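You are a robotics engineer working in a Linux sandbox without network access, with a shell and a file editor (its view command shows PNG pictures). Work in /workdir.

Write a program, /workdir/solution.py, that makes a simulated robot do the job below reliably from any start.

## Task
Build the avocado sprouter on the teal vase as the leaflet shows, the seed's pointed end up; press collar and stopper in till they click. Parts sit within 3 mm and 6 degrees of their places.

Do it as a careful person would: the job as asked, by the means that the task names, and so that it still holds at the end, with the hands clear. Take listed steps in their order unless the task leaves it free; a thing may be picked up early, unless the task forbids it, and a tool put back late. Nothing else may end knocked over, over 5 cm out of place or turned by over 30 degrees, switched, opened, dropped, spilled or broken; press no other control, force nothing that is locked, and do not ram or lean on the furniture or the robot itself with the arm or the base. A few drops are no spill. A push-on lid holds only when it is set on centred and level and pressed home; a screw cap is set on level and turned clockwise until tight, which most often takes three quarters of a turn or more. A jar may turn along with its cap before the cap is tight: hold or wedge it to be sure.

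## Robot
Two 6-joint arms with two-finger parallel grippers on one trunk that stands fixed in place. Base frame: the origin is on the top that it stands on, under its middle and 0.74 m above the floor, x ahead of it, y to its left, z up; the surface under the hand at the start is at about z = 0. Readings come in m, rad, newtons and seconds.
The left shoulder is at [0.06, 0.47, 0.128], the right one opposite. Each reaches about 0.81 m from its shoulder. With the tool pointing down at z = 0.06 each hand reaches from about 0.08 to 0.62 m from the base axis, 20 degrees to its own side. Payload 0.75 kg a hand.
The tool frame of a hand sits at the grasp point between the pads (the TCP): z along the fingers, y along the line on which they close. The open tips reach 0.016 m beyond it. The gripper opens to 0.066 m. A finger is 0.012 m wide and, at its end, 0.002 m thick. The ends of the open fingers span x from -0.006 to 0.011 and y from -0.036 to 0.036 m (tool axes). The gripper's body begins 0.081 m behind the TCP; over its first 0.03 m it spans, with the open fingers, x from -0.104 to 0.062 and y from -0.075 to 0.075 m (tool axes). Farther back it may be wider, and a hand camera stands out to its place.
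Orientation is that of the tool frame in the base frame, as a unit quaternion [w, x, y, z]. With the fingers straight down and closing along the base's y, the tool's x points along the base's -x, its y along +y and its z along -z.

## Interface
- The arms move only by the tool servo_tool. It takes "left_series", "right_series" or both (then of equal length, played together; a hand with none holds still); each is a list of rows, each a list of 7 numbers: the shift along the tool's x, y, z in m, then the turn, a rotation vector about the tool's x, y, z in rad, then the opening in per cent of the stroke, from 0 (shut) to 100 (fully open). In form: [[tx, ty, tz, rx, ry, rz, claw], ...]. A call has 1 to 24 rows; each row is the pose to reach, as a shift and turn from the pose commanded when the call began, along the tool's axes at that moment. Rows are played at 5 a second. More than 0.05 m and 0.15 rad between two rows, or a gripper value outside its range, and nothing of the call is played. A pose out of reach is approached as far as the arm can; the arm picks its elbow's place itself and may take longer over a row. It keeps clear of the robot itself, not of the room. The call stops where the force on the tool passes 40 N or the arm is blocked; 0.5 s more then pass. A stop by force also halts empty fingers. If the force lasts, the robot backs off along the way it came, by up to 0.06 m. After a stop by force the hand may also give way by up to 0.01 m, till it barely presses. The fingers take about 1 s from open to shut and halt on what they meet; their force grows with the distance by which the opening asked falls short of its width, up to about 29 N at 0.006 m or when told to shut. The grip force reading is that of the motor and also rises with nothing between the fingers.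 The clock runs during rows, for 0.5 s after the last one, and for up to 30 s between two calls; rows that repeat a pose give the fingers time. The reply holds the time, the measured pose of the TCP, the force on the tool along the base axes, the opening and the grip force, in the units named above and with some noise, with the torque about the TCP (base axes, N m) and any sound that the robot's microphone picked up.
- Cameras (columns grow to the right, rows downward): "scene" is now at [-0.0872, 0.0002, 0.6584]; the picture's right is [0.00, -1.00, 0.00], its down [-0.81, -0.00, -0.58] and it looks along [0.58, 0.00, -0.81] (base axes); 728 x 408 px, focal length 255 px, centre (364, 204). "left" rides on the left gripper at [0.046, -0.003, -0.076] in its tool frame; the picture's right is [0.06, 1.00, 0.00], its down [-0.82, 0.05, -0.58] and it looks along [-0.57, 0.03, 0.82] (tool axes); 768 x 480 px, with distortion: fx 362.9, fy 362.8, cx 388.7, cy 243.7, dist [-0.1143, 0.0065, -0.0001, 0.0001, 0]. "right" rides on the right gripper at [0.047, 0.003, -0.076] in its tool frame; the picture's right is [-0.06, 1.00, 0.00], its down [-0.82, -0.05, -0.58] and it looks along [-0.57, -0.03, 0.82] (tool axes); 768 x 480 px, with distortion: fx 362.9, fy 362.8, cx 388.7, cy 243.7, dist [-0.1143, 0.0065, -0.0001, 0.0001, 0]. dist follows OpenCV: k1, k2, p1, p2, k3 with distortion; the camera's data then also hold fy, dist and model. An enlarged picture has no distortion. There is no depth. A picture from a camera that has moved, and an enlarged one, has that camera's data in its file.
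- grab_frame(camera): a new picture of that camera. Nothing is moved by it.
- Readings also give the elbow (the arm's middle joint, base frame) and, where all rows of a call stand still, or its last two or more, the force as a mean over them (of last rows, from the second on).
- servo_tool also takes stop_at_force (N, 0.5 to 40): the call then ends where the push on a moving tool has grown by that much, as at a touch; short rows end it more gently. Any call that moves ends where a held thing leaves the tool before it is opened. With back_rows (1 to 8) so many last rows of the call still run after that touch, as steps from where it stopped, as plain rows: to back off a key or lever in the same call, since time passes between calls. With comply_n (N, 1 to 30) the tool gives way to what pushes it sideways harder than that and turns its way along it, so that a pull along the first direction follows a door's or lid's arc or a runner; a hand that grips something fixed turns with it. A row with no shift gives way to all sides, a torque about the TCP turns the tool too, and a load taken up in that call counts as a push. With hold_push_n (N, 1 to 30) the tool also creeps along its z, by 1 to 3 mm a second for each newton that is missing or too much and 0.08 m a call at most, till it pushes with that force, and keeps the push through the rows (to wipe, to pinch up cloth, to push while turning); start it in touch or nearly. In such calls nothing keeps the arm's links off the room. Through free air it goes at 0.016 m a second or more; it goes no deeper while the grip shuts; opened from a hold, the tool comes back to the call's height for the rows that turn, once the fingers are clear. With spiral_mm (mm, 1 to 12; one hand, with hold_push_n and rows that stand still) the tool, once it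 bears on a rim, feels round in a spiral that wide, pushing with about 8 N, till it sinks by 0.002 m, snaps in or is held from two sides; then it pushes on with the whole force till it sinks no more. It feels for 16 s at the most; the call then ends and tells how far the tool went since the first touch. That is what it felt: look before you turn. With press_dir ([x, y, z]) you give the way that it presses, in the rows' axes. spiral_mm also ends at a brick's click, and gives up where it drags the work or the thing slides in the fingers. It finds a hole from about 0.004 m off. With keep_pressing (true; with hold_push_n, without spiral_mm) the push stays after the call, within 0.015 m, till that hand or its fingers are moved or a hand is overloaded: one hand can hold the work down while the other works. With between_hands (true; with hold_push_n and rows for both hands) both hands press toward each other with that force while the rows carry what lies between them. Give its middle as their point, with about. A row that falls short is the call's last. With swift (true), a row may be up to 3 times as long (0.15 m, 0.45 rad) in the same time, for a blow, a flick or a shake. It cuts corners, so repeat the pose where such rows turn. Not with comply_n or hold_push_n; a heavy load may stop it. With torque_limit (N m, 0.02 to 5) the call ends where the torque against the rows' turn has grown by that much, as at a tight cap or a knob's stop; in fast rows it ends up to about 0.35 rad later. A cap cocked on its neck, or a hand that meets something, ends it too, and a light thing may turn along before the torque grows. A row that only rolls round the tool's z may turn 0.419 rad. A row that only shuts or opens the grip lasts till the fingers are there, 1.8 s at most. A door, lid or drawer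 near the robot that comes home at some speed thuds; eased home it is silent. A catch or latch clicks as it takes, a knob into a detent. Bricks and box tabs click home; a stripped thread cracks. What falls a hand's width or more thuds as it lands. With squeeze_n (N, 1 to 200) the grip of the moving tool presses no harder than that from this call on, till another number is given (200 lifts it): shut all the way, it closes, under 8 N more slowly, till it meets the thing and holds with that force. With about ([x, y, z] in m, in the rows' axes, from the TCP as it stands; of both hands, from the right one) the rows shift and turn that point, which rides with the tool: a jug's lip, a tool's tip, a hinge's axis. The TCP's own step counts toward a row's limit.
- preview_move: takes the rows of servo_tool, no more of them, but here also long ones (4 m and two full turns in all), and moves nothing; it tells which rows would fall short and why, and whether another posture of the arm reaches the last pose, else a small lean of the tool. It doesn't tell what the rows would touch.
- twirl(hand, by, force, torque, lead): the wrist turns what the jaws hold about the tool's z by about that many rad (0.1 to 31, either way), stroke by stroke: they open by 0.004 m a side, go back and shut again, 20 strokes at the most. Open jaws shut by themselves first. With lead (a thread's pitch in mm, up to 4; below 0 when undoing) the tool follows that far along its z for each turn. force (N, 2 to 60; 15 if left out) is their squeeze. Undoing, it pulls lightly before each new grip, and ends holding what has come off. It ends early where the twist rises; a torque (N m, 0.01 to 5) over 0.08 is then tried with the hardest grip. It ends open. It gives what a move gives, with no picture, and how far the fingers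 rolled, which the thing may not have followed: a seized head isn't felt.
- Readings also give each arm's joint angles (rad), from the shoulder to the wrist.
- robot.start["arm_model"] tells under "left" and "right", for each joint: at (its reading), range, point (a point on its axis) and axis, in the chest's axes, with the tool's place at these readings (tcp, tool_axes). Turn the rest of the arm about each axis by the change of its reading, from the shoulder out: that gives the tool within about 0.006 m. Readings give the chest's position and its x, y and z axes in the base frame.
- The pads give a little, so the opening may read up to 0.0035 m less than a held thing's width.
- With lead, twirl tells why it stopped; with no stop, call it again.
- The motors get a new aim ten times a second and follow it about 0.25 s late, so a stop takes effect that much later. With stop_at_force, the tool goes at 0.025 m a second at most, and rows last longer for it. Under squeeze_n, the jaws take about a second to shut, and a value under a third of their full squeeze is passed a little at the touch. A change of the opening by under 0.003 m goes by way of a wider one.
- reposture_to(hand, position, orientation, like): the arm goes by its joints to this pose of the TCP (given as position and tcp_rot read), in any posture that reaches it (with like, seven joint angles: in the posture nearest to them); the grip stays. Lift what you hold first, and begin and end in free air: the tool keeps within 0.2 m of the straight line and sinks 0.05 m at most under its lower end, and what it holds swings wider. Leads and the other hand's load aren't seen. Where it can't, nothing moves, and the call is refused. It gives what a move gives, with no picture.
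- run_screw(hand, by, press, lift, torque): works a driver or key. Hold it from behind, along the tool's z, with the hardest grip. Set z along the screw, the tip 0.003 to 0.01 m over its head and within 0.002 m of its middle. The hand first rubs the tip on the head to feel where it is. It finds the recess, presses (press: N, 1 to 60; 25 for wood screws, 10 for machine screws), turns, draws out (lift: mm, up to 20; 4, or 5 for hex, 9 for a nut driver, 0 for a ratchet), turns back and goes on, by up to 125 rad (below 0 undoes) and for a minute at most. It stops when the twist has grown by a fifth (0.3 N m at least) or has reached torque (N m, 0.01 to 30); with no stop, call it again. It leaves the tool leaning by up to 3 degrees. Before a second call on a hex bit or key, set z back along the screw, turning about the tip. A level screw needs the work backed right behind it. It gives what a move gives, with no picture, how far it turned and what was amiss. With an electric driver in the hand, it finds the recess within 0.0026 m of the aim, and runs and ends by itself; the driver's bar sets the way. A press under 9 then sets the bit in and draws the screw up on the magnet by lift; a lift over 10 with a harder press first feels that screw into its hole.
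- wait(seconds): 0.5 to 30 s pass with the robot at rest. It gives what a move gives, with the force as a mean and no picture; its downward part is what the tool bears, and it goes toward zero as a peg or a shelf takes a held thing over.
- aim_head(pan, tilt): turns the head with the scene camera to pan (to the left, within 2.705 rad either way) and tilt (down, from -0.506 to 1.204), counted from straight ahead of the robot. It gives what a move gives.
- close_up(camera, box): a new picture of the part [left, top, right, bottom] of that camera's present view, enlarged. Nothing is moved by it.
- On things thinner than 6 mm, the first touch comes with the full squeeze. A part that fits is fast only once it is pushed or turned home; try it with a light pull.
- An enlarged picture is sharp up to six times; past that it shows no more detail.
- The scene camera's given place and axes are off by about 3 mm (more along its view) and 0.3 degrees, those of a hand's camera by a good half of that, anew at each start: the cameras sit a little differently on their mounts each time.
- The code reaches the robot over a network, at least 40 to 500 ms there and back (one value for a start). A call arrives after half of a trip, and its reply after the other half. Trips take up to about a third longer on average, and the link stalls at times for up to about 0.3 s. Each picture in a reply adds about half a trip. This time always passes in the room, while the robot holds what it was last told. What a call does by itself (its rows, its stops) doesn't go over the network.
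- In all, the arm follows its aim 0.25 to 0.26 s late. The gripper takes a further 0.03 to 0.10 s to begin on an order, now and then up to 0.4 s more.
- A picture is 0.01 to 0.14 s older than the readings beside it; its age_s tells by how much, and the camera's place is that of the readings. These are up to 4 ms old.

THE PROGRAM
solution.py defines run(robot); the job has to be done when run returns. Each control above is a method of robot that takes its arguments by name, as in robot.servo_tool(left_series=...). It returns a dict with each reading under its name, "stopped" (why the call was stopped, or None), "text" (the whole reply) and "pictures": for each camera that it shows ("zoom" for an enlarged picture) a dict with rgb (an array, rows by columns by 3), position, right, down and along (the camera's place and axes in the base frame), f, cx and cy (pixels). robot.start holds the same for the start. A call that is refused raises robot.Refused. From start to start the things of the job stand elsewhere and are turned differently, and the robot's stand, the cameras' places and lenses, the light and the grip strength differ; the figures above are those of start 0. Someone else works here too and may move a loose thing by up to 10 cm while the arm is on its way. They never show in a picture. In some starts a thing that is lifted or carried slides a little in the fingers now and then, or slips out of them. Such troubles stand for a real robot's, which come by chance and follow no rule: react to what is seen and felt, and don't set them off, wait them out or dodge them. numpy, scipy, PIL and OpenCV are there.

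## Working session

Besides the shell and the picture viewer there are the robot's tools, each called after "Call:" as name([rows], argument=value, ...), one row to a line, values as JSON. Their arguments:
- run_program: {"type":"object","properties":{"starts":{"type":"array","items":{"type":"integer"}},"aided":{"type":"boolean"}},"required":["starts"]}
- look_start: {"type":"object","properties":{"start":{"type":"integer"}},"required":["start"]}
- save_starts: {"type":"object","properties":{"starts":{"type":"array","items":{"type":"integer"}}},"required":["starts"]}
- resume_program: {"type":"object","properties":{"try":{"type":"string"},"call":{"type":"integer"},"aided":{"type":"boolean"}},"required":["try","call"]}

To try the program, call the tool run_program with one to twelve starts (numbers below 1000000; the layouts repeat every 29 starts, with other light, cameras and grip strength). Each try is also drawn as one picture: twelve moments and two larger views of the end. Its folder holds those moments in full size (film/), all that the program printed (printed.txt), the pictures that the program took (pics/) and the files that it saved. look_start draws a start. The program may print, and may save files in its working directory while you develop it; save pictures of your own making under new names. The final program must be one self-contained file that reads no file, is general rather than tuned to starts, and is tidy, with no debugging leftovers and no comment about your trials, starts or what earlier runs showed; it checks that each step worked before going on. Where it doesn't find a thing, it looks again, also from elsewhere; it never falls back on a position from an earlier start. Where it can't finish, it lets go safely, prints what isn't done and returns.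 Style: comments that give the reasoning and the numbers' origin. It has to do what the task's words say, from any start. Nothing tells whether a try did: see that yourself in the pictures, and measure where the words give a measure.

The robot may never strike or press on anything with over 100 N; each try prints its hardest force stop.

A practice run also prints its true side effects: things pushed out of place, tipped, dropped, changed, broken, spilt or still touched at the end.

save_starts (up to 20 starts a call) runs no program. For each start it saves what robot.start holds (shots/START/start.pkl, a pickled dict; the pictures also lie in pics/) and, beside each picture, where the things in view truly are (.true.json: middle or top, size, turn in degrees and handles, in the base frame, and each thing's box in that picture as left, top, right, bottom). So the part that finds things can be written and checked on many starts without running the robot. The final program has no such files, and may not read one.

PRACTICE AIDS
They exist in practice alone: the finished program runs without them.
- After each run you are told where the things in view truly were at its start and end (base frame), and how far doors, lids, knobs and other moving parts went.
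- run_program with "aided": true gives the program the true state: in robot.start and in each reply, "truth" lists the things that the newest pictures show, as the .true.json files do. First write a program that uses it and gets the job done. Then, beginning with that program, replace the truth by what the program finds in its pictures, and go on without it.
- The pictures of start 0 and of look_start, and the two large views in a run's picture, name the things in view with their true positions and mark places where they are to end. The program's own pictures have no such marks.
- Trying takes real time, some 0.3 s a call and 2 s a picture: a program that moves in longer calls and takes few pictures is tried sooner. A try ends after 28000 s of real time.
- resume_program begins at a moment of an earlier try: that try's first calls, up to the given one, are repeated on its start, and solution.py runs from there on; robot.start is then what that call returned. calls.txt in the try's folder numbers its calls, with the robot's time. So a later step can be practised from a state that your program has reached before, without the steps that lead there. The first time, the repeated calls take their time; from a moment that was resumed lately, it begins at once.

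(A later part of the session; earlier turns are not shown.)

```bash
cd /workdir && cat src/30* src/40*
```

```text
# ------------------------------------------------------------------ fitting parts to pictures

FOUND = 0.45  # a part's score is 0.6 to 1 where it is, and under 0.3 on the bare table


def score_of(body):
    return body.score


def edge_pixels(view, points, across):
    """Where edge points show, and the way that their edges run in the picture."""
    pixels = view.project(points)
    ahead = view.project(points + 1e-4 * np.cross(across, unit(view.p - points)))
    return pixels, unit(ahead - pixels)


def slide(bodies, view, reach, others=(), plane=LEVEL):
    """Each body moved in a plane, by up to reach, to where most of its edges meet one that
    runs the same way. This is good to a millimetre or two, which is near enough for fit."""
    shrink = min(1.0, 1.3 / (view.scale(bodies[0].middle) * MM))
    small, usable = (cv2.resize(image, None, fx=shrink, fy=shrink, interpolation=cv2.INTER_AREA)
                     for image in (view.log, view.open))
    down, right = np.gradient(blur(small, 0.6), axis=(0, 1))
    # Squared as complex numbers, slopes are the same whichever side of the edge is brighter.
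    ways = ((down - 1j * right) ** 2).sum(2) * (cv2.erode(usable, disc(2)) > 0.99)
    ways /= np.abs(ways) + 0.05 ** 2
    field = blur(np.dstack([ways.real, ways.imag]).astype(np.float32), 1.3)
    count = 2 * int(reach / (1.3 * MM)) + 1
    shifts = level_grid([-reach, -reach], (count, count), 2 * reach / (count - 1))
    shifts = shifts.reshape(-1, 3)[:, :2] @ plane
    moved = []
    for body in bodies:
        points, across = (part[::2] for part in body.edges(view, others))
        if len(points) > 8:
            along = (edge_pixels(view, points, across)[1] @ [1, 1j]) ** 2
            found = sample(field, (view.project(points + shifts[:, None]) + 0.5) * shrink - 0.5)
            match = (found[..., 0] @ along.real + found[..., 1] @ along.imag) / len(points)
            body = Body(body.shape, body.p + shifts[np.argmax(match)], body.axis, match.max())
        moved.append(body)
    return moved


def edge_offsets(view, points, across, reach):
    """How far (m) across each edge point the picture's nearest good edge lies, and its weight."""
    pixels, along = edge_pixels(view, points, across)
    normal = along[:, ::-1] * [1, -1]
    gain = ((view.project(points + 1e-4 * across) - pixels) * normal).sum(1) / 1e-4
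    spread = np.maximum(reach * np.abs(gain), 0.8)
    half = int(np.clip(2.2 * np.median(spread), 14, 45)) + 5
    steps = np.arange(-half, half + 1)
    line = pixels[:, None] + steps[:, None] * normal[:, None]
    run = int(np.clip(np.median(np.abs(gain)) * MM, 2, 4))  # about a millimetre either way
    colour = np.mean([sample(view.log, line + k * along[:, None]) for k in range(-run, run + 1)], 0)
    # The wider slope is taken off, so that soft shadows and wood grain count for little.
    kernel = np.array([[0.15, 0.2, -0.35, -0.55, 0, 0.55, 0.35, -0.2, -0.15]], np.float32)
    strength = length(cv2.filter2D(colour, -1, kernel))
    usable = cv2.erode(sample(view.open, line), np.ones((1, 9), np.uint8)) > 0.99
    before, here, after = strength[:, 3:-5], strength[:, 4:-4], strength[:, 5:-3]
    # The kernel rings beside a strong edge; only the strongest answer within 4 px is a peak.
    highest = cv2.dilate(strength, np.ones((1, 9), np.uint8))[:, 4:-4]
    peak = (here >= before) & (here > after) & (here > 0.55 * highest) & usable[:, 4:-4]
    noise = np.percentile(here, 30) + 0.002
    clear = here ** 4 / (here ** 4 + (3.5 * noise) ** 4)
    worth = peak * clear * np.exp(-0.5 * (steps[4:-4] / spread[:, None]) ** 2)
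    best = np.arange(len(points)), np.argmax(worth * here ** 0.3, 1)
    bend = np.minimum(before[best] + after[best] - 2 * here[best], -1e-6)
    offset = steps[4:-4][best[1]] + np.clip((before[best] - after[best]) / (2 * bend), -1, 1)
    return offset / gain, peak[best] * clear[best]


def fit(guess, views, shift, lean, reach=2.5 * MM, others=()):
    """Pull a body onto its edges in the views. shift (m) and lean (rad) tell how far the
    guess may be off along and about the base axes; as matrices, along their columns."""
    slack = np.zeros((6, 6))
    for block, given in ((slice(0, 3), shift), (slice(3, 6), lean)):
        slack[block, block] = given if np.ndim(given) == 2 else np.eye(3) * given
    body, state = Body(guess.shape, guess.p, guess.axis), np.zeros(6)
    for window in np.geomspace(reach, 0.3 * MM, 6):
        rows, misses, weights, widths = [], [], [], []
        for view in views:
            points, across = body.edges(view, others)
            if len(points) < 8:
                continue
            miss, weight = edge_offsets(view, points, across, window)
            rows.append(np.c_[across, np.cross(points - body.middle, across)] @ slack)
            misses.append(miss)
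            weights.append(weight)
            widths.append(np.full(len(miss), max(window / 2, 0.7 / view.scale(body.middle))))
        if not rows:
            return body
        rows, misses, weights, widths = map(np.concatenate, (rows, misses, weights, widths))
        step = np.zeros(6)
        for _ in range(5):
            trust = weights / (1 + ((misses - rows @ step) / widths) ** 2)
            # Neighbouring points err together, so about nine of them count as one.
            weighted = rows.T * trust / (3 * widths) ** 2
            step = np.linalg.solve(weighted @ rows + np.eye(6), weighted @ misses - state)
        state += step
        change = slack @ state
        axis = turn(change[3:]) @ guess.axis
        score = np.mean(weights * (np.abs(misses - rows @ step) < 1.6 * widths))
        body = Body(guess.shape, guess.middle + change[:3] - axis * guess.shape.height / 2,
                    axis, score)
    return body


def refit(guess, views, shift, lean, tips, others=(), plane=LEVEL):
    """Like fit, but the part may also have slid in a plane and tipped by one of the rotation
    vectors tips. That is believed only where it fits clearly better."""
    found = fit(guess, views, shift, lean, others=others)
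    tipped = [Body(guess.shape, guess.middle - axis * guess.shape.height / 2, axis)
              for axis in turn(tips) @ guess.axis]
    tipped = sorted(slide(tipped, views[0], 12 * MM, others, plane), key=score_of)[-3:]
    rival = max((fit(body, views, 2.5 * shift, 2.5 * lean, others=others) for body in tipped),
                key=score_of)
    log("      refit", round(found.score, 2), round(rival.score, 2))  # DEBUG
    return rival if rival.score > found.score + 0.07 else found


# ------------------------------------------------------------------ the arms

STROKE = 66 * MM
# Half the band (rad) in which each joint's friction holds it against its command, a little
# under what reversing the joint shows, so that making up for it never overshoots.
STICTION = np.array([1.5, 9.5, 5.0, 1.5, 2.0, 1.5]) * 1e-3
MOST_TILT = 3 * DEG  # half of what the task allows a part
# Joint ranges used: inside the stops, and off the stretched elbow and the straight wrist,
# where the robot's own solver would fall short.
JOINT_LOW = np.array([-2.6, -1.2, 0.55, -1.75, 0.25, -2.85])
JOINT_HIGH = np.array([2.6, 1.12, 2.9, 1.75, 2.08, 2.85])
# Per arm: six joint offsets, the sag of joints 2 to 5 per metre of lever, and the shift and
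# turn of the camera on its mount. These are their expected sizes, from the robot's data sheet.
ARM_DOUBT = np.r_[[4 * DEG] * 6, [0.08] * 4, [0.5 * MM] * 3, [0.2 * DEG] * 3]
# Corners of the +y finger's tip and root in the tool frame, with y counted from its pad;
# triangulated from the hand camera at four openings.
FINGER = np.array([[-0.8, 0, 15], [8.4, 0, 15.6], [-0.8, 1.7, 15], [8.4, 1.7, 15.6],
                   [-22.4, 4.8, -51.6], [22, 4.8, -51.6], [-22, 20, -51.6], [22.5, 29.8, -51.6]]) * MM
PAD = np.array([3.8, 0, 12]) * MM  # where the pads bear, in the tool frame


class Link:
    """The robot's calls, with a refusal as a setback and with an ear on the catches."""

    def __init__(self, robot):
        self.robot, self.start = robot, robot.start
        self.latched = True  # false from when a click is due, or a catch pops, until it clicks
        self.pops = 0

    def call(self, name, **arguments):
        try:
            reply = getattr(self.robot, name)(**arguments)
        except self.robot.Refused as refusal:
            raise Setback(f"{name} was refused: {refusal}") from refusal
        heard = reply.get("heard")
        self.latched = {"snap": True, "pop": False}.get(heard, self.latched)
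        self.pops += heard == "pop"
        return reply

    def picture(self, camera, box=None):
        if box is None:
            return View(self.call("grab_frame", camera=camera)["pictures"][camera])
        box = [int(value) for value in box]
        return View(self.call("close_up", camera=camera, box=box)["pictures"]["zoom"])


class Fingers:
    """The outline of both fingers in the tool frame, in a form that fit takes for a shape."""
    height = 0.0

    def __init__(self, width):
        self.corners = np.array([(FINGER + [0, width / 2, 0]) * [1, side, 1] for side in (-1, 1)])

    def edges(self, eye):
        starts = self.corners[:, [0, 0, 3]]
        runs = (self.corners[:, [1, 4, 7]] - starts) * [[0.85], [0.4], [0.4]]
        points = starts + np.multiply.outer(np.linspace(0.15, 1, 20), runs)
        return points.reshape(-1, 3), unit(np.cross(runs, eye - points)).reshape(-1, 3)

    @staticmethod
    def hides(points, eye):
        return np.zeros(len(points), bool)


def hand_axes(yaw, pitch):
    """The tool pointing down, then leant by pitch to point along yaw, with the camera below."""
    return about_z(yaw) @ about_y(np.pi - np.asarray(pitch))


class Arm:
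    """One arm. Joints are kept with the right arm's signs, which makes both arms alike.
    Poses and 'true' joints are those of the real hand; 'read' joints are the motors'."""

    def __init__(self, link, side):
        self.link, self.side = link, side
        model = link.start["arm_model"][side]
        points = np.array(model["point"] + [model["tcp"]]) + link.start["chest position"]
        sign = np.sign(model["axis"][0][2])
        self.signs = np.array([sign, 1, 1, sign, 1, sign])
        self.shoulder = points[1]
        self.links = length(np.diff(points[[1, 3, 5, 7]], axis=0))
        upper = about_z(-sign * model["at"][0]) @ (points[3] - points[1])
        self.crook = np.arctan2(upper[0], upper[2]) - model["at"][1]
        self.errors = np.zeros(len(ARM_DOUBT))
        self.opening = STROKE
        self.load = None  # the held part, in the tool frame
        self.note(link.start)
        self.aim = self.read.copy()  # the joints last commanded
        self.wound = np.zeros(6)  # how far each command leads its joint
        self.lens = View(link.start["pictures"][side])
        self.mount = None  # the camera's place and axes in the tool frame, as read
        self.remount = np.zeros(3)  # and how far it truly sits from there

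    def frames(self, q):
        """Shoulder, elbow, wrist and TCP, the six joint axes and the tool's axes."""
        waist = about_z(q[..., 0])
        forearm = waist @ about_y(q[..., 1] + q[..., 2]) @ about_z(q[..., 3])
        tool = forearm @ about_y(q[..., 4]) @ about_z(q[..., 5])
        elbow = self.shoulder + (waist @ about_y(q[..., 1] + self.crook))[..., 2] * self.links[0]
        wrist = elbow + forearm[..., 2] * self.links[1]
        points = [self.shoulder + 0 * elbow, elbow, wrist, wrist + tool[..., 2] * self.links[2]]
        axes = [waist[..., 2], waist[..., 1], waist[..., 1],
                forearm[..., 2], forearm[..., 1], tool[..., 2]]
        return np.stack(points, -2), np.stack(axes, -2), tool

    def forward(self, q):
        points, _, tool = self.frames(q)
        return points[..., 3, :], tool

    def jacobian(self, q, back=0.0):
        """Per joint, the speed of the point that lies back behind the TCP, and the turn."""
        points, axes, tool = self.frames(q)
        lever = (points[..., 3, :] - back * tool[..., 2])[..., None, :] \
            - points[..., [0, 0, 1, 2, 2, 2], :]
        return np.concatenate([np.cross(axes, lever), axes], -1)

    def inverse(self, p, R):
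        """Joints for a pose, elbow up; a pose out of reach gives the stretched elbow."""
        upper, fore, hand = self.links
        wrist = p - R[..., 2] * hand - self.shoulder
        waist = np.arctan2(wrist[..., 1], wrist[..., 0])
        cosine = np.clip((length(wrist) ** 2 - upper ** 2 - fore ** 2) / (2 * upper * fore), -1, 1)
        bend = np.arccos(cosine)
        lean = np.arctan2(length(wrist[..., :2]), wrist[..., 2]) \
            - np.arctan2(fore * np.sin(bend), upper + fore * cosine)
        M = np.swapaxes(about_z(waist) @ about_y(lean + bend), -1, -2) @ R
        return np.stack([waist, lean - self.crook, bend + self.crook,
                         np.arctan2(M[..., 1, 2], M[..., 0, 2]),
                         np.arccos(np.clip(M[..., 2, 2], -1, 1)),
                         np.arctan2(M[..., 2, 1], -M[..., 2, 0])], -1)

    def true_joints(self, read, errors=None):
        errors = self.errors if errors is None else errors
        # The hand's weight acts about 0.1 m behind the TCP.
        lever = -self.jacobian(read, 0.1)[..., 1:5, 2]
        q = read + errors[..., :6]
        q[..., 1:5] += errors[..., 6:10] * lever
        return q

    def read_joints(self, true):
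        read = true
        for _ in range(3):
            read = read + true - self.true_joints(read)
        return read

    def leeway(self, true):
        """How far (rad) the nearest joint is from the end of its range."""
        read = true - self.errors[:6]
        return np.minimum(read - JOINT_LOW, JOINT_HIGH - read).min(-1)

    def camera(self, read, errors=None):
        errors = self.errors if errors is None else errors
        p, R = self.forward(self.true_joints(read, errors))
        return (p + apply(R, self.mount[0] + self.remount + errors[..., 10:13]),
                R @ turn(errors[..., 13:]) @ self.mount[1])

    @property
    def joints(self):
        return self.true_joints(self.read)

    @property
    def pose(self):
        return self.forward(self.joints)

    @property
    def holding(self):
        """Whether the fingers are still as far apart as the load could keep them."""
        return self.width > 0.7 * self.load.shape.radius

    @property
    def claw(self):
        return float(np.clip(100 * self.opening / STROKE, 0, 100))

    def sharpen(self, q, p, R, doubt):
        """Joint readings come rounded to 0.1 degree; the pose, read to 0.1 mm, refines them."""
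        now_p, now_R = self.forward(q)
        weight = 1 / np.repeat([0.05 * MM, doubt], 3)
        rows = np.r_[self.jacobian(q).T * weight[:, None], np.eye(6) / 1e-3]
        miss = np.r_[np.r_[p - now_p, turn_vector(R @ now_R.T)] * weight, np.zeros(6)]
        return q + np.linalg.lstsq(rows, miss, rcond=None)[0]

    def note(self, reply):
        w, *xyz = reply[self.side + "_tcp_rot"]
        q = np.array(reply[self.side + "_joint angles"])[[0, 1, 3, 4, 5, 6]] * self.signs
        self.read = self.sharpen(q, np.array(reply[self.side + "_position"]),
                                 Rotation.from_quat([*xyz, w]).as_matrix(), 1e-3)
        self.width = reply[self.side + "_grip_width"]
        self.force = np.array(reply[self.side + "_wrist_force"])
        self.stopped = reply["stopped"] or ("out of reach" if "short" in reply["text"] else None)

    def rows(self, aims):
        """Rows that lead from the present command through the given read joints."""
        p0, R0 = self.forward(self.aim)
        return [[*map(float, R0.T @ (p - p0)), *map(float, turn_vector(R0.T @ R)), self.claw]
                for p, R in zip(*self.forward(np.array(aims)))]

    def servo(self, rows):
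        self.note(self.link.call("servo_tool", **{self.side + "_series": rows}))

    def play(self, aims):
        """Command the given read joints, one a row."""
        for first in range(0, len(aims), 24):
            batch, before = aims[first:first + 24], self.read
            self.servo(self.rows(batch))
            if self.stopped:
                # After a stop the robot takes up its command from where the arm is.
                self.aim, self.wound = self.read.copy(), np.zeros(6)
                raise Setback(f"the {self.side} arm was stopped: {self.stopped}")
            self.wound = np.clip(self.wound + (batch[-1] - self.aim) - (self.read - before),
                                 -STICTION, STICTION)
            last = batch[-1] - (batch[-4] if len(batch) > 3 else self.aim)
            driven = (np.abs(self.read - before) > 0.004) & (np.abs(last) > 0.004)
            self.wound[driven] = (np.sign(last) * STICTION)[driven]
            self.aim = np.array(batch[-1])

    def follow(self, path, speed=0.15):
        """Run through true joints at about speed (m/s), easing in and out."""
        path = between(np.r_[[self.read], self.read_joints(np.array(path))], 0.02)
        p, R = self.forward(path)
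        # A row lasts 0.2 s; the 0.11 rad keep it under the 0.15 that a row may turn.
        cost = np.max([length(np.diff(p, axis=0)) / (0.2 * speed),
                       length(turn_vector(np.swapaxes(R[:-1], 1, 2) @ R[1:])) / 0.11,
                       np.abs(np.diff(path, axis=0)).max(1) / 0.13], 0)
        run = np.r_[0, np.cumsum(cost)]
        pace = np.r_[0.4, np.ones(int(np.ceil(run[-1]))), 0.55, 0.25, 0.08, 0]
        at = np.cumsum(pace) * run[-1] / pace.sum()
        stations = np.stack([np.interp(at, run, joint) for joint in path.T], -1)
        aims, lead = [], self.wound
        for station, step in zip(stations, np.diff(stations, axis=0, prepend=[self.read])):
            lead = np.clip(lead + step / 0.002 * STICTION, -STICTION, STICTION)
            aims.append(station + lead)
        self.play(aims)
        # In free air the command leads by the friction alone; this keeps errors from adding up.
        self.aim = self.read + self.wound

    def glide(self, p, R, speed=0.04):
        """A straight move of the TCP."""
        now_p, now_R = self.pose
        shares = np.linspace(0, 1, 3 + int(length(p - now_p) / 0.01))[1:]
        self.follow(self.inverse(now_p + np.outer(shares, p - now_p),
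                                 turn(np.outer(shares, turn_vector(R @ now_R.T))) @ now_R), speed)

    def bend(self):
        """Draw a stretched arm in, level and slowly, since its joints move fast there."""
        for _ in range(4):
            if self.read[2] < 0.85:
                p, R = self.forward(self.aim)
                step = R.T @ (2 * MM * UP - 5 * MM * heading(self.read[0]))
                self.servo([[*map(float, step * k), 0, 0, 0, self.claw]
                            for k in (1, 2, 3, 4, 5, 6, 6)])
                self.aim = self.read.copy()

    def tip(self, pose=None):
        """The point that has to be placed exactly: the held part's foot, or else the pads."""
        p, R = pose or self.pose
        return p + R @ (PAD if self.load is None else self.load.p)

    def flexed(self, q, shift, weights=1.0, first=2):
        """True joints that shift the tip from q by the elbow and wrist (or the wrist) alone."""
        goal, q, probes = self.tip(self.forward(q)) + shift, q.copy(), np.eye(6)[first:5] * 1e-4
        for _ in range(3):
            tip = self.tip(self.forward(q))
            slopes = (self.tip(self.forward(q + probes)) - tip) / 1e-4 * weights
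            q[first:5] += np.linalg.lstsq(slopes.T, (goal - tip) * weights, rcond=None)[0]
        return q

    def tilt(self, q, R):
        return length(turn_vector(self.forward(q)[1] @ R.T))

    def nudge(self, shift, R):
        """One short move of the tip. The heavy joints stick and then jump by millimetres, so
        they rest, and the hand leans a little off the axes R instead."""
        now = self.joints
        goal = self.flexed(now, shift)
        if -0.006 < (goal - now)[2] * np.sign(self.wound[2]) < 0 and abs(shift[2]) < MM:
            goal = self.flexed(now, shift, np.array([1, 1, 0.3]), 3)
        if self.tilt(goal, R) > MOST_TILT:
            goal = self.inverse(self.tip() + shift - self.tip((0, R)), R)
        miss = self.read_joints(goal) - self.read
        # Joints that are within a milliradian are left as they are wound.
        need = np.clip((np.abs(miss) - 0.0007) / 0.001, 0, 1)
        step = miss + need * (np.sign(miss) * STICTION - self.wound)
        count = 1 + int(np.abs(step).max() / 0.02)
        before = self.tip(), self.read  # DEBUG
        self.play(self.aim + np.outer(np.minimum(np.arange(1, count + 2) / count, 1), step))
        log("    nudge", np.round(shift / MM, 1), "err", np.round((self.tip() - before[0] - shift) / MM, 1), "want", np.round(miss[:5] * 1e3, 1), "got", np.round((self.read - before[1])[:5] * 1e3, 1), "F", self.force)  # DEBUG

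    def settle(self, p, R, within):
        """Nudge until the tip is where this pose would have it."""
        for step in range(10):
            miss = self.tip((p, R)) - self.tip()
            # Every move lands some 0.6 mm off by chance, so the demand eases as they add up.
            if length(miss) < within + 0.08 * MM * step:
                return
            self.nudge(0.75 * miss, R)

    def grip(self, opening):
        self.opening = opening
        self.play([self.aim] * 3)

    def sight_fingers(self):
        """The camera sits some 2 mm off on its mount; where the fingers show tells how."""
        view, (p, R) = self.link.picture(self.side, [150, 60, 620, 354]), self.forward(self.read)
        self.mount = view.p, view.R = R.T @ (view.p - p), R.T @ view.R
        fingers, = slide([Body(Fingers(self.width), np.zeros(3))], view, 8 * MM)
        fingers = fit(fingers, [view], 3 * MM, 0, reach=1.5 * MM)
        log("fingers", self.side, np.round(fingers.p / MM, 1), fingers.score)  # DEBUG
        if fingers.score > 0.8:
            self.remount = -fingers.p
        return fingers.score > 0.8

    def look(self, box=None):
        """A picture of this hand's camera, or of a part of its view."""
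        view = self.link.picture(self.side, box)
        R = view.R @ self.mount[1].T
        view.read = self.read = self.sharpen(self.read, view.p - R @ self.mount[0], R, 3e-4)
        view.p, view.R = self.mount[0] + self.remount, self.mount[1]
        shares = np.linspace(0, 1, 9)[:, None, None, None]
        for corners in Fingers(self.width).corners:
            view.open[grown(view.covered(corners * shares + corners[:, None] * (1 - shares)), 2)] = 0
        view.p, view.R = self.camera(self.read)
        return view

    def look_at(self, *bodies):
        """An enlarged picture of these bodies."""
        points = np.concatenate([body.surface() for body in bodies])
        pixels, size = self.lens.project(points, self.camera(self.read)), self.lens.size
        low = np.clip(pixels.min(0) - 35, 0, size - 100)
        high = np.clip(pixels.max(0) + 35, low + 100, size)
        return self.look([*low, *high])


def between(path, step):
    """The path with points put in, so that no joint moves more than step between two."""
    pieces = [np.linspace(a, b, 2 + int(np.abs(b - a).max() / step))[1:]
              for a, b in zip(path[:-1], path[1:])]
    return np.concatenate([[path[0]], *pieces])
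```

```bash
cd /workdir && cat src/50* src/60*
```

```text
# ------------------------------------------------------------------ calibration on the wood grain

MAP_LOW, MAP_COUNT = np.array([-0.1, -0.64]), (760, 1180)  # the table, in cells of 1 mm
SCENE_DOUBT = np.r_[[4 * MM] * 3, [0.3 * DEG] * 3]  # the scene camera's, from the data sheet


def tints(view):
    """Red over green and green over blue as logarithms, which shade leaves alone, and where
    the picture is bright enough to tell them."""
    colour = blur(view.rgb.astype(np.float32), 1.0) + 2
    return np.log(colour[..., :2] / colour[..., 1:]), (colour.max(2) > 42) & (view.open > 0)


def wood_tint(view, places):
    """The tint that this camera gives the table; colours are judged against it."""
    tint, bright = tints(view)
    values = sample(np.dstack([tint, bright]).astype(np.float32), view.project(places[None]))[0]
    values = values[values[:, 2] > 0.99, :2]
    return np.median(values, 0) if len(values) > 50 else None


def grain(view, wood, cells, step, pose=None):
    """The wood's grain as seen at the cells of a level grid, and where it is seen."""
    pixels = view.project(cells, pose)
    seen = (sample(wood, pixels) > 0.99).astype(np.float32)

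    def mean(image, width):
        return blur(image * seen, width / step) / np.maximum(blur(seen, width / step), 1e-3)

    # The grain's lines lie some 8 mm apart; shadows are broader and noise is finer.
    shade = sample(view.log.mean(2), pixels)
    lines = mean(shade, 1.2 * MM) - mean(shade, 5 * MM)
    return lines * seen / np.sqrt(mean(lines ** 2, 15 * MM) + 0.005 ** 2), seen


def bare_wood(view):
    tint, bright = tints(view)
    wood = bright & (np.abs(tint - view.wood) < [0.14, 0.3]).all(2)
    return cv2.erode(wood.astype(np.float32), np.ones((7, 7), np.uint8))


class Calibration:
    """The hands truly stand degrees off their readings. Matching the table's grain in hand
    pictures against the scene camera's map of it gives all cameras' and joints' errors."""

    def __init__(self, arms):
        self.arms = arms
        self.scene_errors = np.zeros(6)
        self.records = []
        self.wood = {}  # by camera
        self.eye = self.lines = self.seen = self.bare = None

    def chart(self, plan, bare):
        """Make the map, from a picture that has not been corrected yet."""
        keep("chart", plan, bare)  # DEBUG
        self.eye = plan.p
        self.lines, self.seen = grain(plan, bare_wood(plan) * bare, plan.cells, MM)
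        self.bare = plan.cells[::8, ::8][self.seen[::8, ::8] > 0]

    def correct(self, view):
        """Give a picture of the scene camera its calibrated pose."""
        view.p, view.R = view.p + self.scene_errors[:3], turn(self.scene_errors[3:]) @ view.R
        view.wood = self.wood.get("scene")
        return view

    def _true_places(self, places, errors):
        """Where places on the map truly lie."""
        errors = errors[..., None, :]
        return on_plane(self.eye + errors[..., :3], apply(turn(errors[..., 3:]), places - self.eye))

    def drift(self, place):
        """How far the table's true place lies from this place on the map."""
        place = place[None] * [1, 1, 0]
        return (self._true_places(place, self.scene_errors) - place)[0]

    @staticmethod
    def _patch(pose, step):
        """A grid on the table below a hand camera."""
        p, R = pose
        half = min(0.24, 1.4 * p[2])
        low = np.round((p[:2] + R[:2, 2] * p[2] - half) / (2 * MM)) * 2 * MM
        return level_grid(low, [int(2 * half / step)] * 2, step)

    def _search(self, view, wood, pivot):
        """The likeliest poses of a camera that may be 8 degrees and 24 mm off about its TCP."""
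        step, play, pad = 2 * MM, 12, 300
        cells = self._patch((view.p, view.R), step)
        lines, _ = grain(view, wood, cells, step)
        size = len(cells)
        row, column = np.round((cells[0, 0, :2] - MAP_LOW) / step).astype(int) + pad - play
        area = np.pad(self.lines[::2, ::2], pad)[row:, column:][:size + 2 * play, :size + 2 * play]
        corners = np.array([[0, 0], [1, 0], [0, 1], [1, 1]]) * (size - 1)
        rays = cells[corners[:, 1], corners[:, 0]] - view.p
        angles = np.arange(-8, 9, 2) * DEG
        found = []
        for vector in np.stack(np.meshgrid(angles, angles, angles), -1).reshape(-1, 3):
            if length(vector) > 10.5 * DEG:
                continue
            R = turn(vector)
            p = pivot + R @ (view.p - pivot)
            moved = (on_plane(p, rays @ R.T) - cells[0, 0])[:, 1::-1] / step
            warp = cv2.getPerspectiveTransform(np.float32(corners), np.float32(moved))
            match = cv2.matchTemplate(area, cv2.warpPerspective(lines, warp, (size, size)),
                                      cv2.TM_CCORR)
            _, best, _, (dy, dx) = cv2.minMaxLoc(match)
            found.append((best, (p + np.array([dx - play, dy - play, 0]) * step, R @ view.R)))
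        return [pose for _, pose in sorted(found, key=lambda item: -item[0])[:4]]

    def _align(self, view, wood, pose):
        """Slide the picture onto the map. Gives how alike they then are and, for each tile of
        the table, a ray of the camera, its place on the map and how firmly the grain fixes it."""
        p, R = pose
        for soften in (2.5, 1.2, 0.6):
            cells = self._patch((p, R), MM)
            lines, seen = grain(view, wood, cells, MM, (p, R))
            mine, theirs = (np.dstack([image, *np.gradient(image, MM)])
                            for image in (blur(lines, soften), blur(self.lines, soften)))
            theirs = np.dstack([theirs, self.seen])
            use = cv2.erode(seen, np.ones((5, 5), np.uint8))[::3, ::3] > 0
            if use.sum() < 600:
                return 0.0, None
            mine, rays = mine[::3, ::3][use], (cells[::3, ::3][use] - p) @ R
            for _ in range(8):
                way = rays @ R.T
                places = on_plane(p, way)
                there = sample(theirs, (places[None, :, 1::-1] - MAP_LOW[::-1]) / MM)[0]
                miss = mine[:, 0] - there[:, 0]
                weight = (there[:, 3] > 0.99) / (1 + (miss / 0.7) ** 2)
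                rows = []
                for slope in (mine[:, 1:3], there[:, 1:3]):
                    slope = np.c_[slope, -(slope * way[:, :2]).sum(1) / way[:, 2]]
                    rows.append(np.c_[slope, np.cross(places - p, slope)])
                # Slopes that the two pictures do not share are noise. Left in, they would
                # brake the slide along the grain, where the true slopes are slight.
                shared, odd = (rows[0] + rows[1]) / 2, (rows[0] - rows[1]) / 2
                firm, noise = (shared.T * weight) @ shared, (odd.T * weight) @ odd
                most = np.abs(np.linalg.eigvals(np.linalg.solve(firm + np.eye(6), noise))).max()
                step = np.linalg.solve(firm - noise * 0.85 / max(most, 0.85) + np.eye(6),
                                       shared.T @ (weight * miss))
                p, R = p + step[:3], turn(step[3:]) @ R
                if p[2] < 0.02 or length(p - pose[0]) > 0.06:
                    return 0.0, None
        if np.count_nonzero(weight) < 600:
            return 0.0, None
        tiles = np.unique(np.floor(places[:, :2] / (len(cells) * MM / 8)), axis=0,
                          return_inverse=True)[1].ravel()
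        ties = []
        for tile in np.flatnonzero(np.bincount(tiles, weight > 0) > 40):
            at = (tiles == tile) & (weight > 0)
            if np.corrcoef(mine[at, 0], there[at, 0])[0, 1] < 0.7:
                continue
            firm = (mine[at, 1:3].T * weight[at]) @ there[at, 1:3]
            values, ways = np.linalg.eigh((firm + firm.T) / 2)
            values = np.maximum(values, 0.01 * abs(values[1]))
            pull = (mine[at, 1:3] + there[at, 1:3]).T @ (weight * miss)[at] / 2
            place = places[at].mean(0)
            doubt = np.sqrt(4 / values + (0.15 * MM) ** 2)
            ties.append(((place - p) @ R, place + np.r_[ways @ (pull @ ways / values), 0],
                         (ways / doubt).T))
        if len(ties) < 6:
            return 0.0, None
        alike = np.corrcoef(mine[weight > 0, 0], there[weight > 0, 0])[0, 1]
        return alike, [np.array(column) for column in zip(*ties)]

    def learn(self, arm, view):
        """Add a hand picture to the calibration; tells whether its grain was recognised."""
        keep("learn", arm.side, view, arm.mount, arm.remount)  # DEBUG
        if self.wood.get(arm.side) is None:
            self.wood[arm.side] = wood_tint(view, self.bare)
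        view.wood = self.wood[arm.side]
        if view.wood is None:
            return False
        wood = bare_wood(view)
        below = on_plane(view.p, unit(view.R[:, 2] - UP))
        alike, ties = self._align(view, wood, (view.p - self.drift(below), view.R))
        if alike < 0.7:  # a true match gives about 0.9, a false one under 0.5
            for pose in self._search(view, wood, arm.pose[0]):
                alike, ties = max((alike, ties), self._align(view, wood, pose),
                                  key=lambda item: item[0])
                if alike > 0.8:
                    break
        log("learn", arm.side, round(alike, 2), len(ties[0]) if ties else 0, end=" ")  # DEBUG
        if alike < 0.65:
            log()  # DEBUG
            return False
        rays, places, firm = ties
        # The joint model leaves about 0.3 mm and 0.05 degrees of each pose unexplained.
        nudges = np.diag([0.3 * MM] * 3 + [0.05 * DEG] * 3)[:, None]
        way = rays @ view.R.T
        loose = apply(firm, (on_plane(view.p + nudges[..., :3], apply(turn(nudges[..., 3:]), way))
                             - on_plane(view.p, way))[..., :2]).reshape(6, -1)
        values, ways = np.linalg.eigh(np.eye(loose.shape[1]) + loose.T @ loose)
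        self.records.append((self.arms.index(arm), view.read, rays, places, firm,
                             ways / np.sqrt(values) @ ways.T))
        self._solve()
        p0, R0 = view.p, view.R  # DEBUG
        view.p, view.R = arm.camera(view.read)
        log("moved", np.round((view.p - p0) / MM, 1), np.round(turn_vector(view.R @ R0.T) / DEG, 2), "rms", self.rms)  # DEBUG
        return True

    def _misses(self, errors):
        """For each row of errors, the weighted gaps between all rays and their places."""
        misses = []
        for index, read, rays, places, firm, whiten in self.records:
            own = errors[:, 6:].reshape(len(errors), len(self.arms), -1)[:, index]
            p, R = self.arms[index].camera(read, own)
            gap = on_plane(p[:, None], rays @ np.swapaxes(R, 1, 2)) \
                - self._true_places(places, errors[:, :6])
            misses.append(apply(firm, gap[..., :2]).reshape(len(errors), -1) @ whiten)
        return np.concatenate(misses, 1)

    def _solve(self):
        doubt = np.r_[SCENE_DOUBT, np.tile(ARM_DOUBT, len(self.arms))]
        state = np.concatenate([self.scene_errors] + [arm.errors for arm in self.arms]) / doubt
        probes = np.r_[np.zeros((1, len(state))), np.eye(len(state)) * 1e-3]
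        for _ in range(8):
            misses = self._misses((state + probes) * doubt)
            slopes = (misses[1:] - misses[0]) / 1e-3
            weighted = slopes / np.sqrt(1 + misses[0] ** 2)
            step = np.linalg.solve(weighted @ slopes.T + np.eye(len(state)),
                                   -weighted @ misses[0] - state)
            state += step
            if np.abs(step).max() < 0.005:
                break
        self.rms = round(float(np.std(misses[0])), 2)  # DEBUG
        self.scene_errors, *own = np.split(state * doubt, [6, 6 + len(ARM_DOUBT)])
        for arm, errors in zip(self.arms, own):
            arm.errors = errors


# ------------------------------------------------------------------ keeping clear

TRAY_HALF = np.array([90, 120]) * MM
TRAY_FLOOR, TRAY_RIM, TRAY_WALL = 5 * MM, 14.5 * MM, 8 * MM
LEAFLET_WIDTH, LEAFLET_DEPTH, LEAFLET_TOP, LEAFLET_SLOPE = 0.42, 0.2, 0.265, 60 * DEG
WALL_AHEAD, WALL_RIGHT = 0.61, -0.625  # the table stands in a corner of the room
# Joints with the hand high over the arm's own side of the table, out of the head's view.
PARKED = np.array([0, -0.45, 1.55, 0, 1.7, 0])
STRAY = 0.1  # how far someone else may move a loose thing
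POLE_FOOT, ARM_FOOT = 0.055, 0.11
POLE = np.array([[0, 0, 0], [-0.13, 0, 0.65]])  # the mast that carries the head
# Balls (x, y, z, radius in mm) round the gripper's rail, its camera, the bracket opposite
# and its motor, in the tool frame; read off pictures of the hand.
GRIPPER = np.array(
    [(x, y, -92, 17) for x in (-20, -2, 16) for y in range(-62, 63, 25)]
    + [(51, 0, -84, 14), (-80, 0, -122, 33), (-45, 0, -135, 18)]
    + [(0, 0, z, 36) for z in (-130, -165, -200)]) * MM


def box_gap(local, half):
    """Signed distance to a box about the origin, in any number of dimensions."""
    beyond = np.abs(local) - half
    return length(np.maximum(beyond, 0)) + np.minimum(beyond.max(-1), 0)


def drum_gap(points, foot, axis, radius, height):
    along = (points - foot) @ axis
    out = length(points - foot - along[..., None] * axis)
    return box_gap(np.stack([out, along - height / 2], -1), [radius, height / 2])


def rod_gap(points, start, end, radius):
    share = np.clip((points - start) @ (end - start) / length(end - start) ** 2, 0, 1)
    return length(points - start - share[..., None] * (end - start)) - radius


def finger_balls(opening):
    """Points along the edges of both fingers, closest at the tips, and their carriages."""
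    shares = np.array([0, 0.08, 0.17, 0.3, 0.45, 0.62, 0.8, 1])[:, None, None]
    points = (FINGER[:4] + shares * (FINGER[4:8] - FINGER[:4])).reshape(-1, 3)
    balls = np.r_[np.c_[points, np.zeros(len(points))],
                  np.array([(-10, 10, -65, 17), (15, 10, -65, 17)]) * MM] + [0, opening / 2, 0, 0]
    return np.r_[balls, balls * [1, -1, 1, 1]]


def body_balls(body):
    """Points round a body's foot, waist and top."""
    ring = heading(np.arange(8) * np.pi / 4) @ swing(UP, body.axis).T * body.shape.radius
    points = np.concatenate([ring + body.at(share * body.shape.height) for share in (0, 0.5, 1)])
    return np.c_[points, np.zeros(len(points))]


class Room:
    """What is known to stand on the table, and how near an arm comes to it."""

    def __init__(self, arms):
        self.arms = arms
        self.bodies = {}  # by shape; a held part is its arm's load instead
        self.built = []  # the parts that are on the vase
        self.tray = None  # its middle and its axes
        self.leaflet = None  # the middle of its front edge and its axes

    def enter(self, body):
        """Note where a part is or, for a pile, all of its members."""
        if isinstance(body.shape, Pile):
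            for shape, member in body.shape.members.items():
                self.bodies[shape] = Body(shape, body.at(member.p[2]))
        else:
            self.bodies[body.shape] = body

    def where(self, shape):
        if shape not in self.bodies:
            raise Setback(f"the {shape.name} was not found")
        return self.bodies[shape]

    def pile(self):
        return Body(Pile(self.built), self.where(VASE).p * [1, 1, 0])

    def seat(self, shape):
        """The part in its place."""
        support, height = SEATS[shape]
        return Body(shape, self.where(support).at(height))

    def near(self, shape, point):
        """The other things that could hide a part at this point."""
        return [body for body in self.bodies.values()
                if body.shape is not shape and length(body.middle - point) < 0.25]

    def beyond_tray(self, points):
        if self.tray is None:
            return 1 + 0 * points[..., 2]
        return box_gap(((points - self.tray[0]) @ self.tray[1])[..., :2], TRAY_HALF)

    def floor(self, points):
        """The height of what a part at these points stands on."""
        return TRAY_FLOOR * (self.beyond_tray(points) < 0)

    def gaps(self, points, skip=(), stray=0.0):
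        """Distance from points to the nearest thing other than the table and the arms' links."""
        gaps = [WALL_AHEAD - points[..., 0], points[..., 1] - WALL_RIGHT,
                drum_gap(points, POLE[0], UP, POLE_FOOT, 0.035), rod_gap(points, *POLE, 0.035)]
        for arm in self.arms:
            foot = arm.shoulder * [1, 1, 0]
            gaps += [drum_gap(points, foot, UP, ARM_FOOT, 0.012), drum_gap(points, foot, UP, 0.075, 0.15)]
        for shape, body in self.bodies.items():
            if shape not in skip:
                gaps += [drum_gap(points, body.at(low), body.axis, radius, high - low)
                         for radius, low, high in shape.drums]
            if stray:
                gaps.append(drum_gap(points, body.middle * [1, 1, 0], UP, shape.radius + stray,
                                     body.surface()[:, 2].max() - 15 * MM))
        across_rim = np.stack([self.beyond_tray(points) + TRAY_WALL / 2, points[..., 2]], -1)
        gaps.append(box_gap(across_rim, [TRAY_WALL / 2, TRAY_RIM]))
        if self.leaflet is not None:
            local = (points - self.leaflet[0]) @ self.leaflet[1]
            gaps.append(np.maximum(
                local @ [-np.sin(LEAFLET_SLOPE), 0, np.cos(LEAFLET_SLOPE)],
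                box_gap(local - [LEAFLET_DEPTH / 2, 0, 0],
                        [LEAFLET_DEPTH / 2, LEAFLET_WIDTH / 2, LEAFLET_TOP])))
        return np.min(gaps, 0)

    @staticmethod
    def balls(arm, q, opening, load=None):
        """For each row of true joints, the middles of balls that hold arm, hand and load,
        and their radii."""
        # The fingers are placed to a millimetre; the rest is given 6 mm more.
        in_hand = np.concatenate([finger_balls(opening), GRIPPER + [0, 0, 0, 6 * MM]]
                                 + ([body_balls(load)] if load else []))
        joints, _, tool = arm.frames(q)
        hand = joints[..., 3:, :] + in_hand[:, :3] @ np.swapaxes(tool, -1, -2)
        shares = np.linspace(0.2, 1, 6)[:, None]
        links = [joints[..., i:i + 1, :] * (1 - shares) + joints[..., i + 1:i + 2, :] * shares
                 for i in (0, 1)]
        # The upper arm's lower half stands over its own foot and can meet nothing.
        # Its top is crooked, and the crook stands out behind the elbow.
        crook = arm.shoulder + (about_z(q[..., :1]) @ about_y(q[..., 1:2]))[..., 2] * arm.links[0]
        points = np.concatenate([hand, links[0][..., 3:, :], links[1], crook], -2)
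        return points, np.r_[in_hand[:, 3], [0.045] * 9, 0.055]

    def ball_gaps(self, arm, q, opening, load=None, skip=(), stray=0.0):
        points, radii = self.balls(arm, q, opening, load)
        gaps = np.minimum(self.gaps(points, skip, stray), points[..., 2] - self.floor(points))
        for other in self.arms:
            if other is not arm:
                joints = other.frames(other.joints)[0]
                for start, end, radius in zip(joints, joints[1:], (0.05, 0.05, 0.11)):
                    gaps = np.minimum(gaps, rod_gap(points, start, end, radius))
        return gaps - radii

    def clearance(self, arm, q, stray=0.0):
        """The least gap round the arm and its hand as that now is."""
        return self.ball_gaps(arm, q, max(arm.opening, arm.width), arm.load, (), stray).min(-1)

    def admits(self, arm, q, margin):
        return (arm.leeway(q) > 0) & (self.clearance(arm, q) > margin)

    def shafts(self, arm, q):
        """Clear ways straight up from q, of several lengths."""
        p, R = arm.forward(q)
        path = np.r_[[q], arm.inverse(p + np.outer(np.arange(1, 26) * 0.01, UP), R)]
        gaps, leeway = self.clearance(arm, path), arm.leeway(path)
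        # Close to a thing or to a joint's end, a shaft only has to come no closer than its foot.
        clear = (gaps > min(gaps[0] - MM, 5 * MM)) & (leeway > min(leeway[0] - 0.01, 0))
        top = np.cumprod(clear).sum()
        return [path[:count] for count in np.unique(np.minimum([1, 3, 6, 10, 14, 19, 26], top))]

    def route(self, arm, goal):
        """The shortest clear way found to the true joints goal, and its speed. Its first leg
        goes straight up and across, if need be drawn in, and its second straight down."""
        ways, downs = [], self.shafts(arm, goal)
        for up in self.shafts(arm, arm.joints):
            for down in downs:
                a, b = up[-1], down[-1]
                high = [np.r_[q[0], PARKED[1:5], (a[5] + b[5]) / 2] for q in (a, b)]
                arches = [[(a + b) / 2 - [0, lift, 0, 0, 0, 0]] for lift in (0, 0.1, 0.25)]
                for vias in (*arches, [np.mean(high, 0)], high):
                    ways.append((up, np.array([a, *vias, b]), down[::-1]))

        def effort(way):
            """The way's length; a load is best carried low, from where a fall does least harm."""
            p = arm.forward(np.r_[way[0][:1], way[1], way[2][-1:]])[0]
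            return length(np.diff(p, axis=0)) @ (1 + bool(arm.load) * 10 * (p[1:, 2] + p[:-1, 2]))

        ways.sort(key=effort)
        # Where it can, the arm passes over all places that a thing may have been moved to.
        # At speed the soft joints cut corners by up to 2 cm.
        for stray, margin, speed in ((STRAY, 25 * MM, 0.15), (0, 25 * MM, 0.15), (0, 12 * MM, 0.06)):
            for up, across, down in ways:
                ends = self.clearance(arm, across[[0, -1]], stray)
                if ends.min() < 0:
                    continue
                path = between(across, 0.03)
                run = np.r_[0, np.cumsum(length(np.diff(arm.forward(path)[0], axis=0)))]
                ramps = np.minimum(ends[0] + 0.3 * run, ends[1] + 0.3 * (run[-1] - run))
                if (self.clearance(arm, path, stray) > np.minimum(margin, ramps - MM)).all():
                    log("  route", arm.side, stray, margin, len(up), len(across), len(down))  # DEBUG
                    return np.r_[up, across], down, speed
        raise Setback(f"no clear way for the {arm.side} arm")
```

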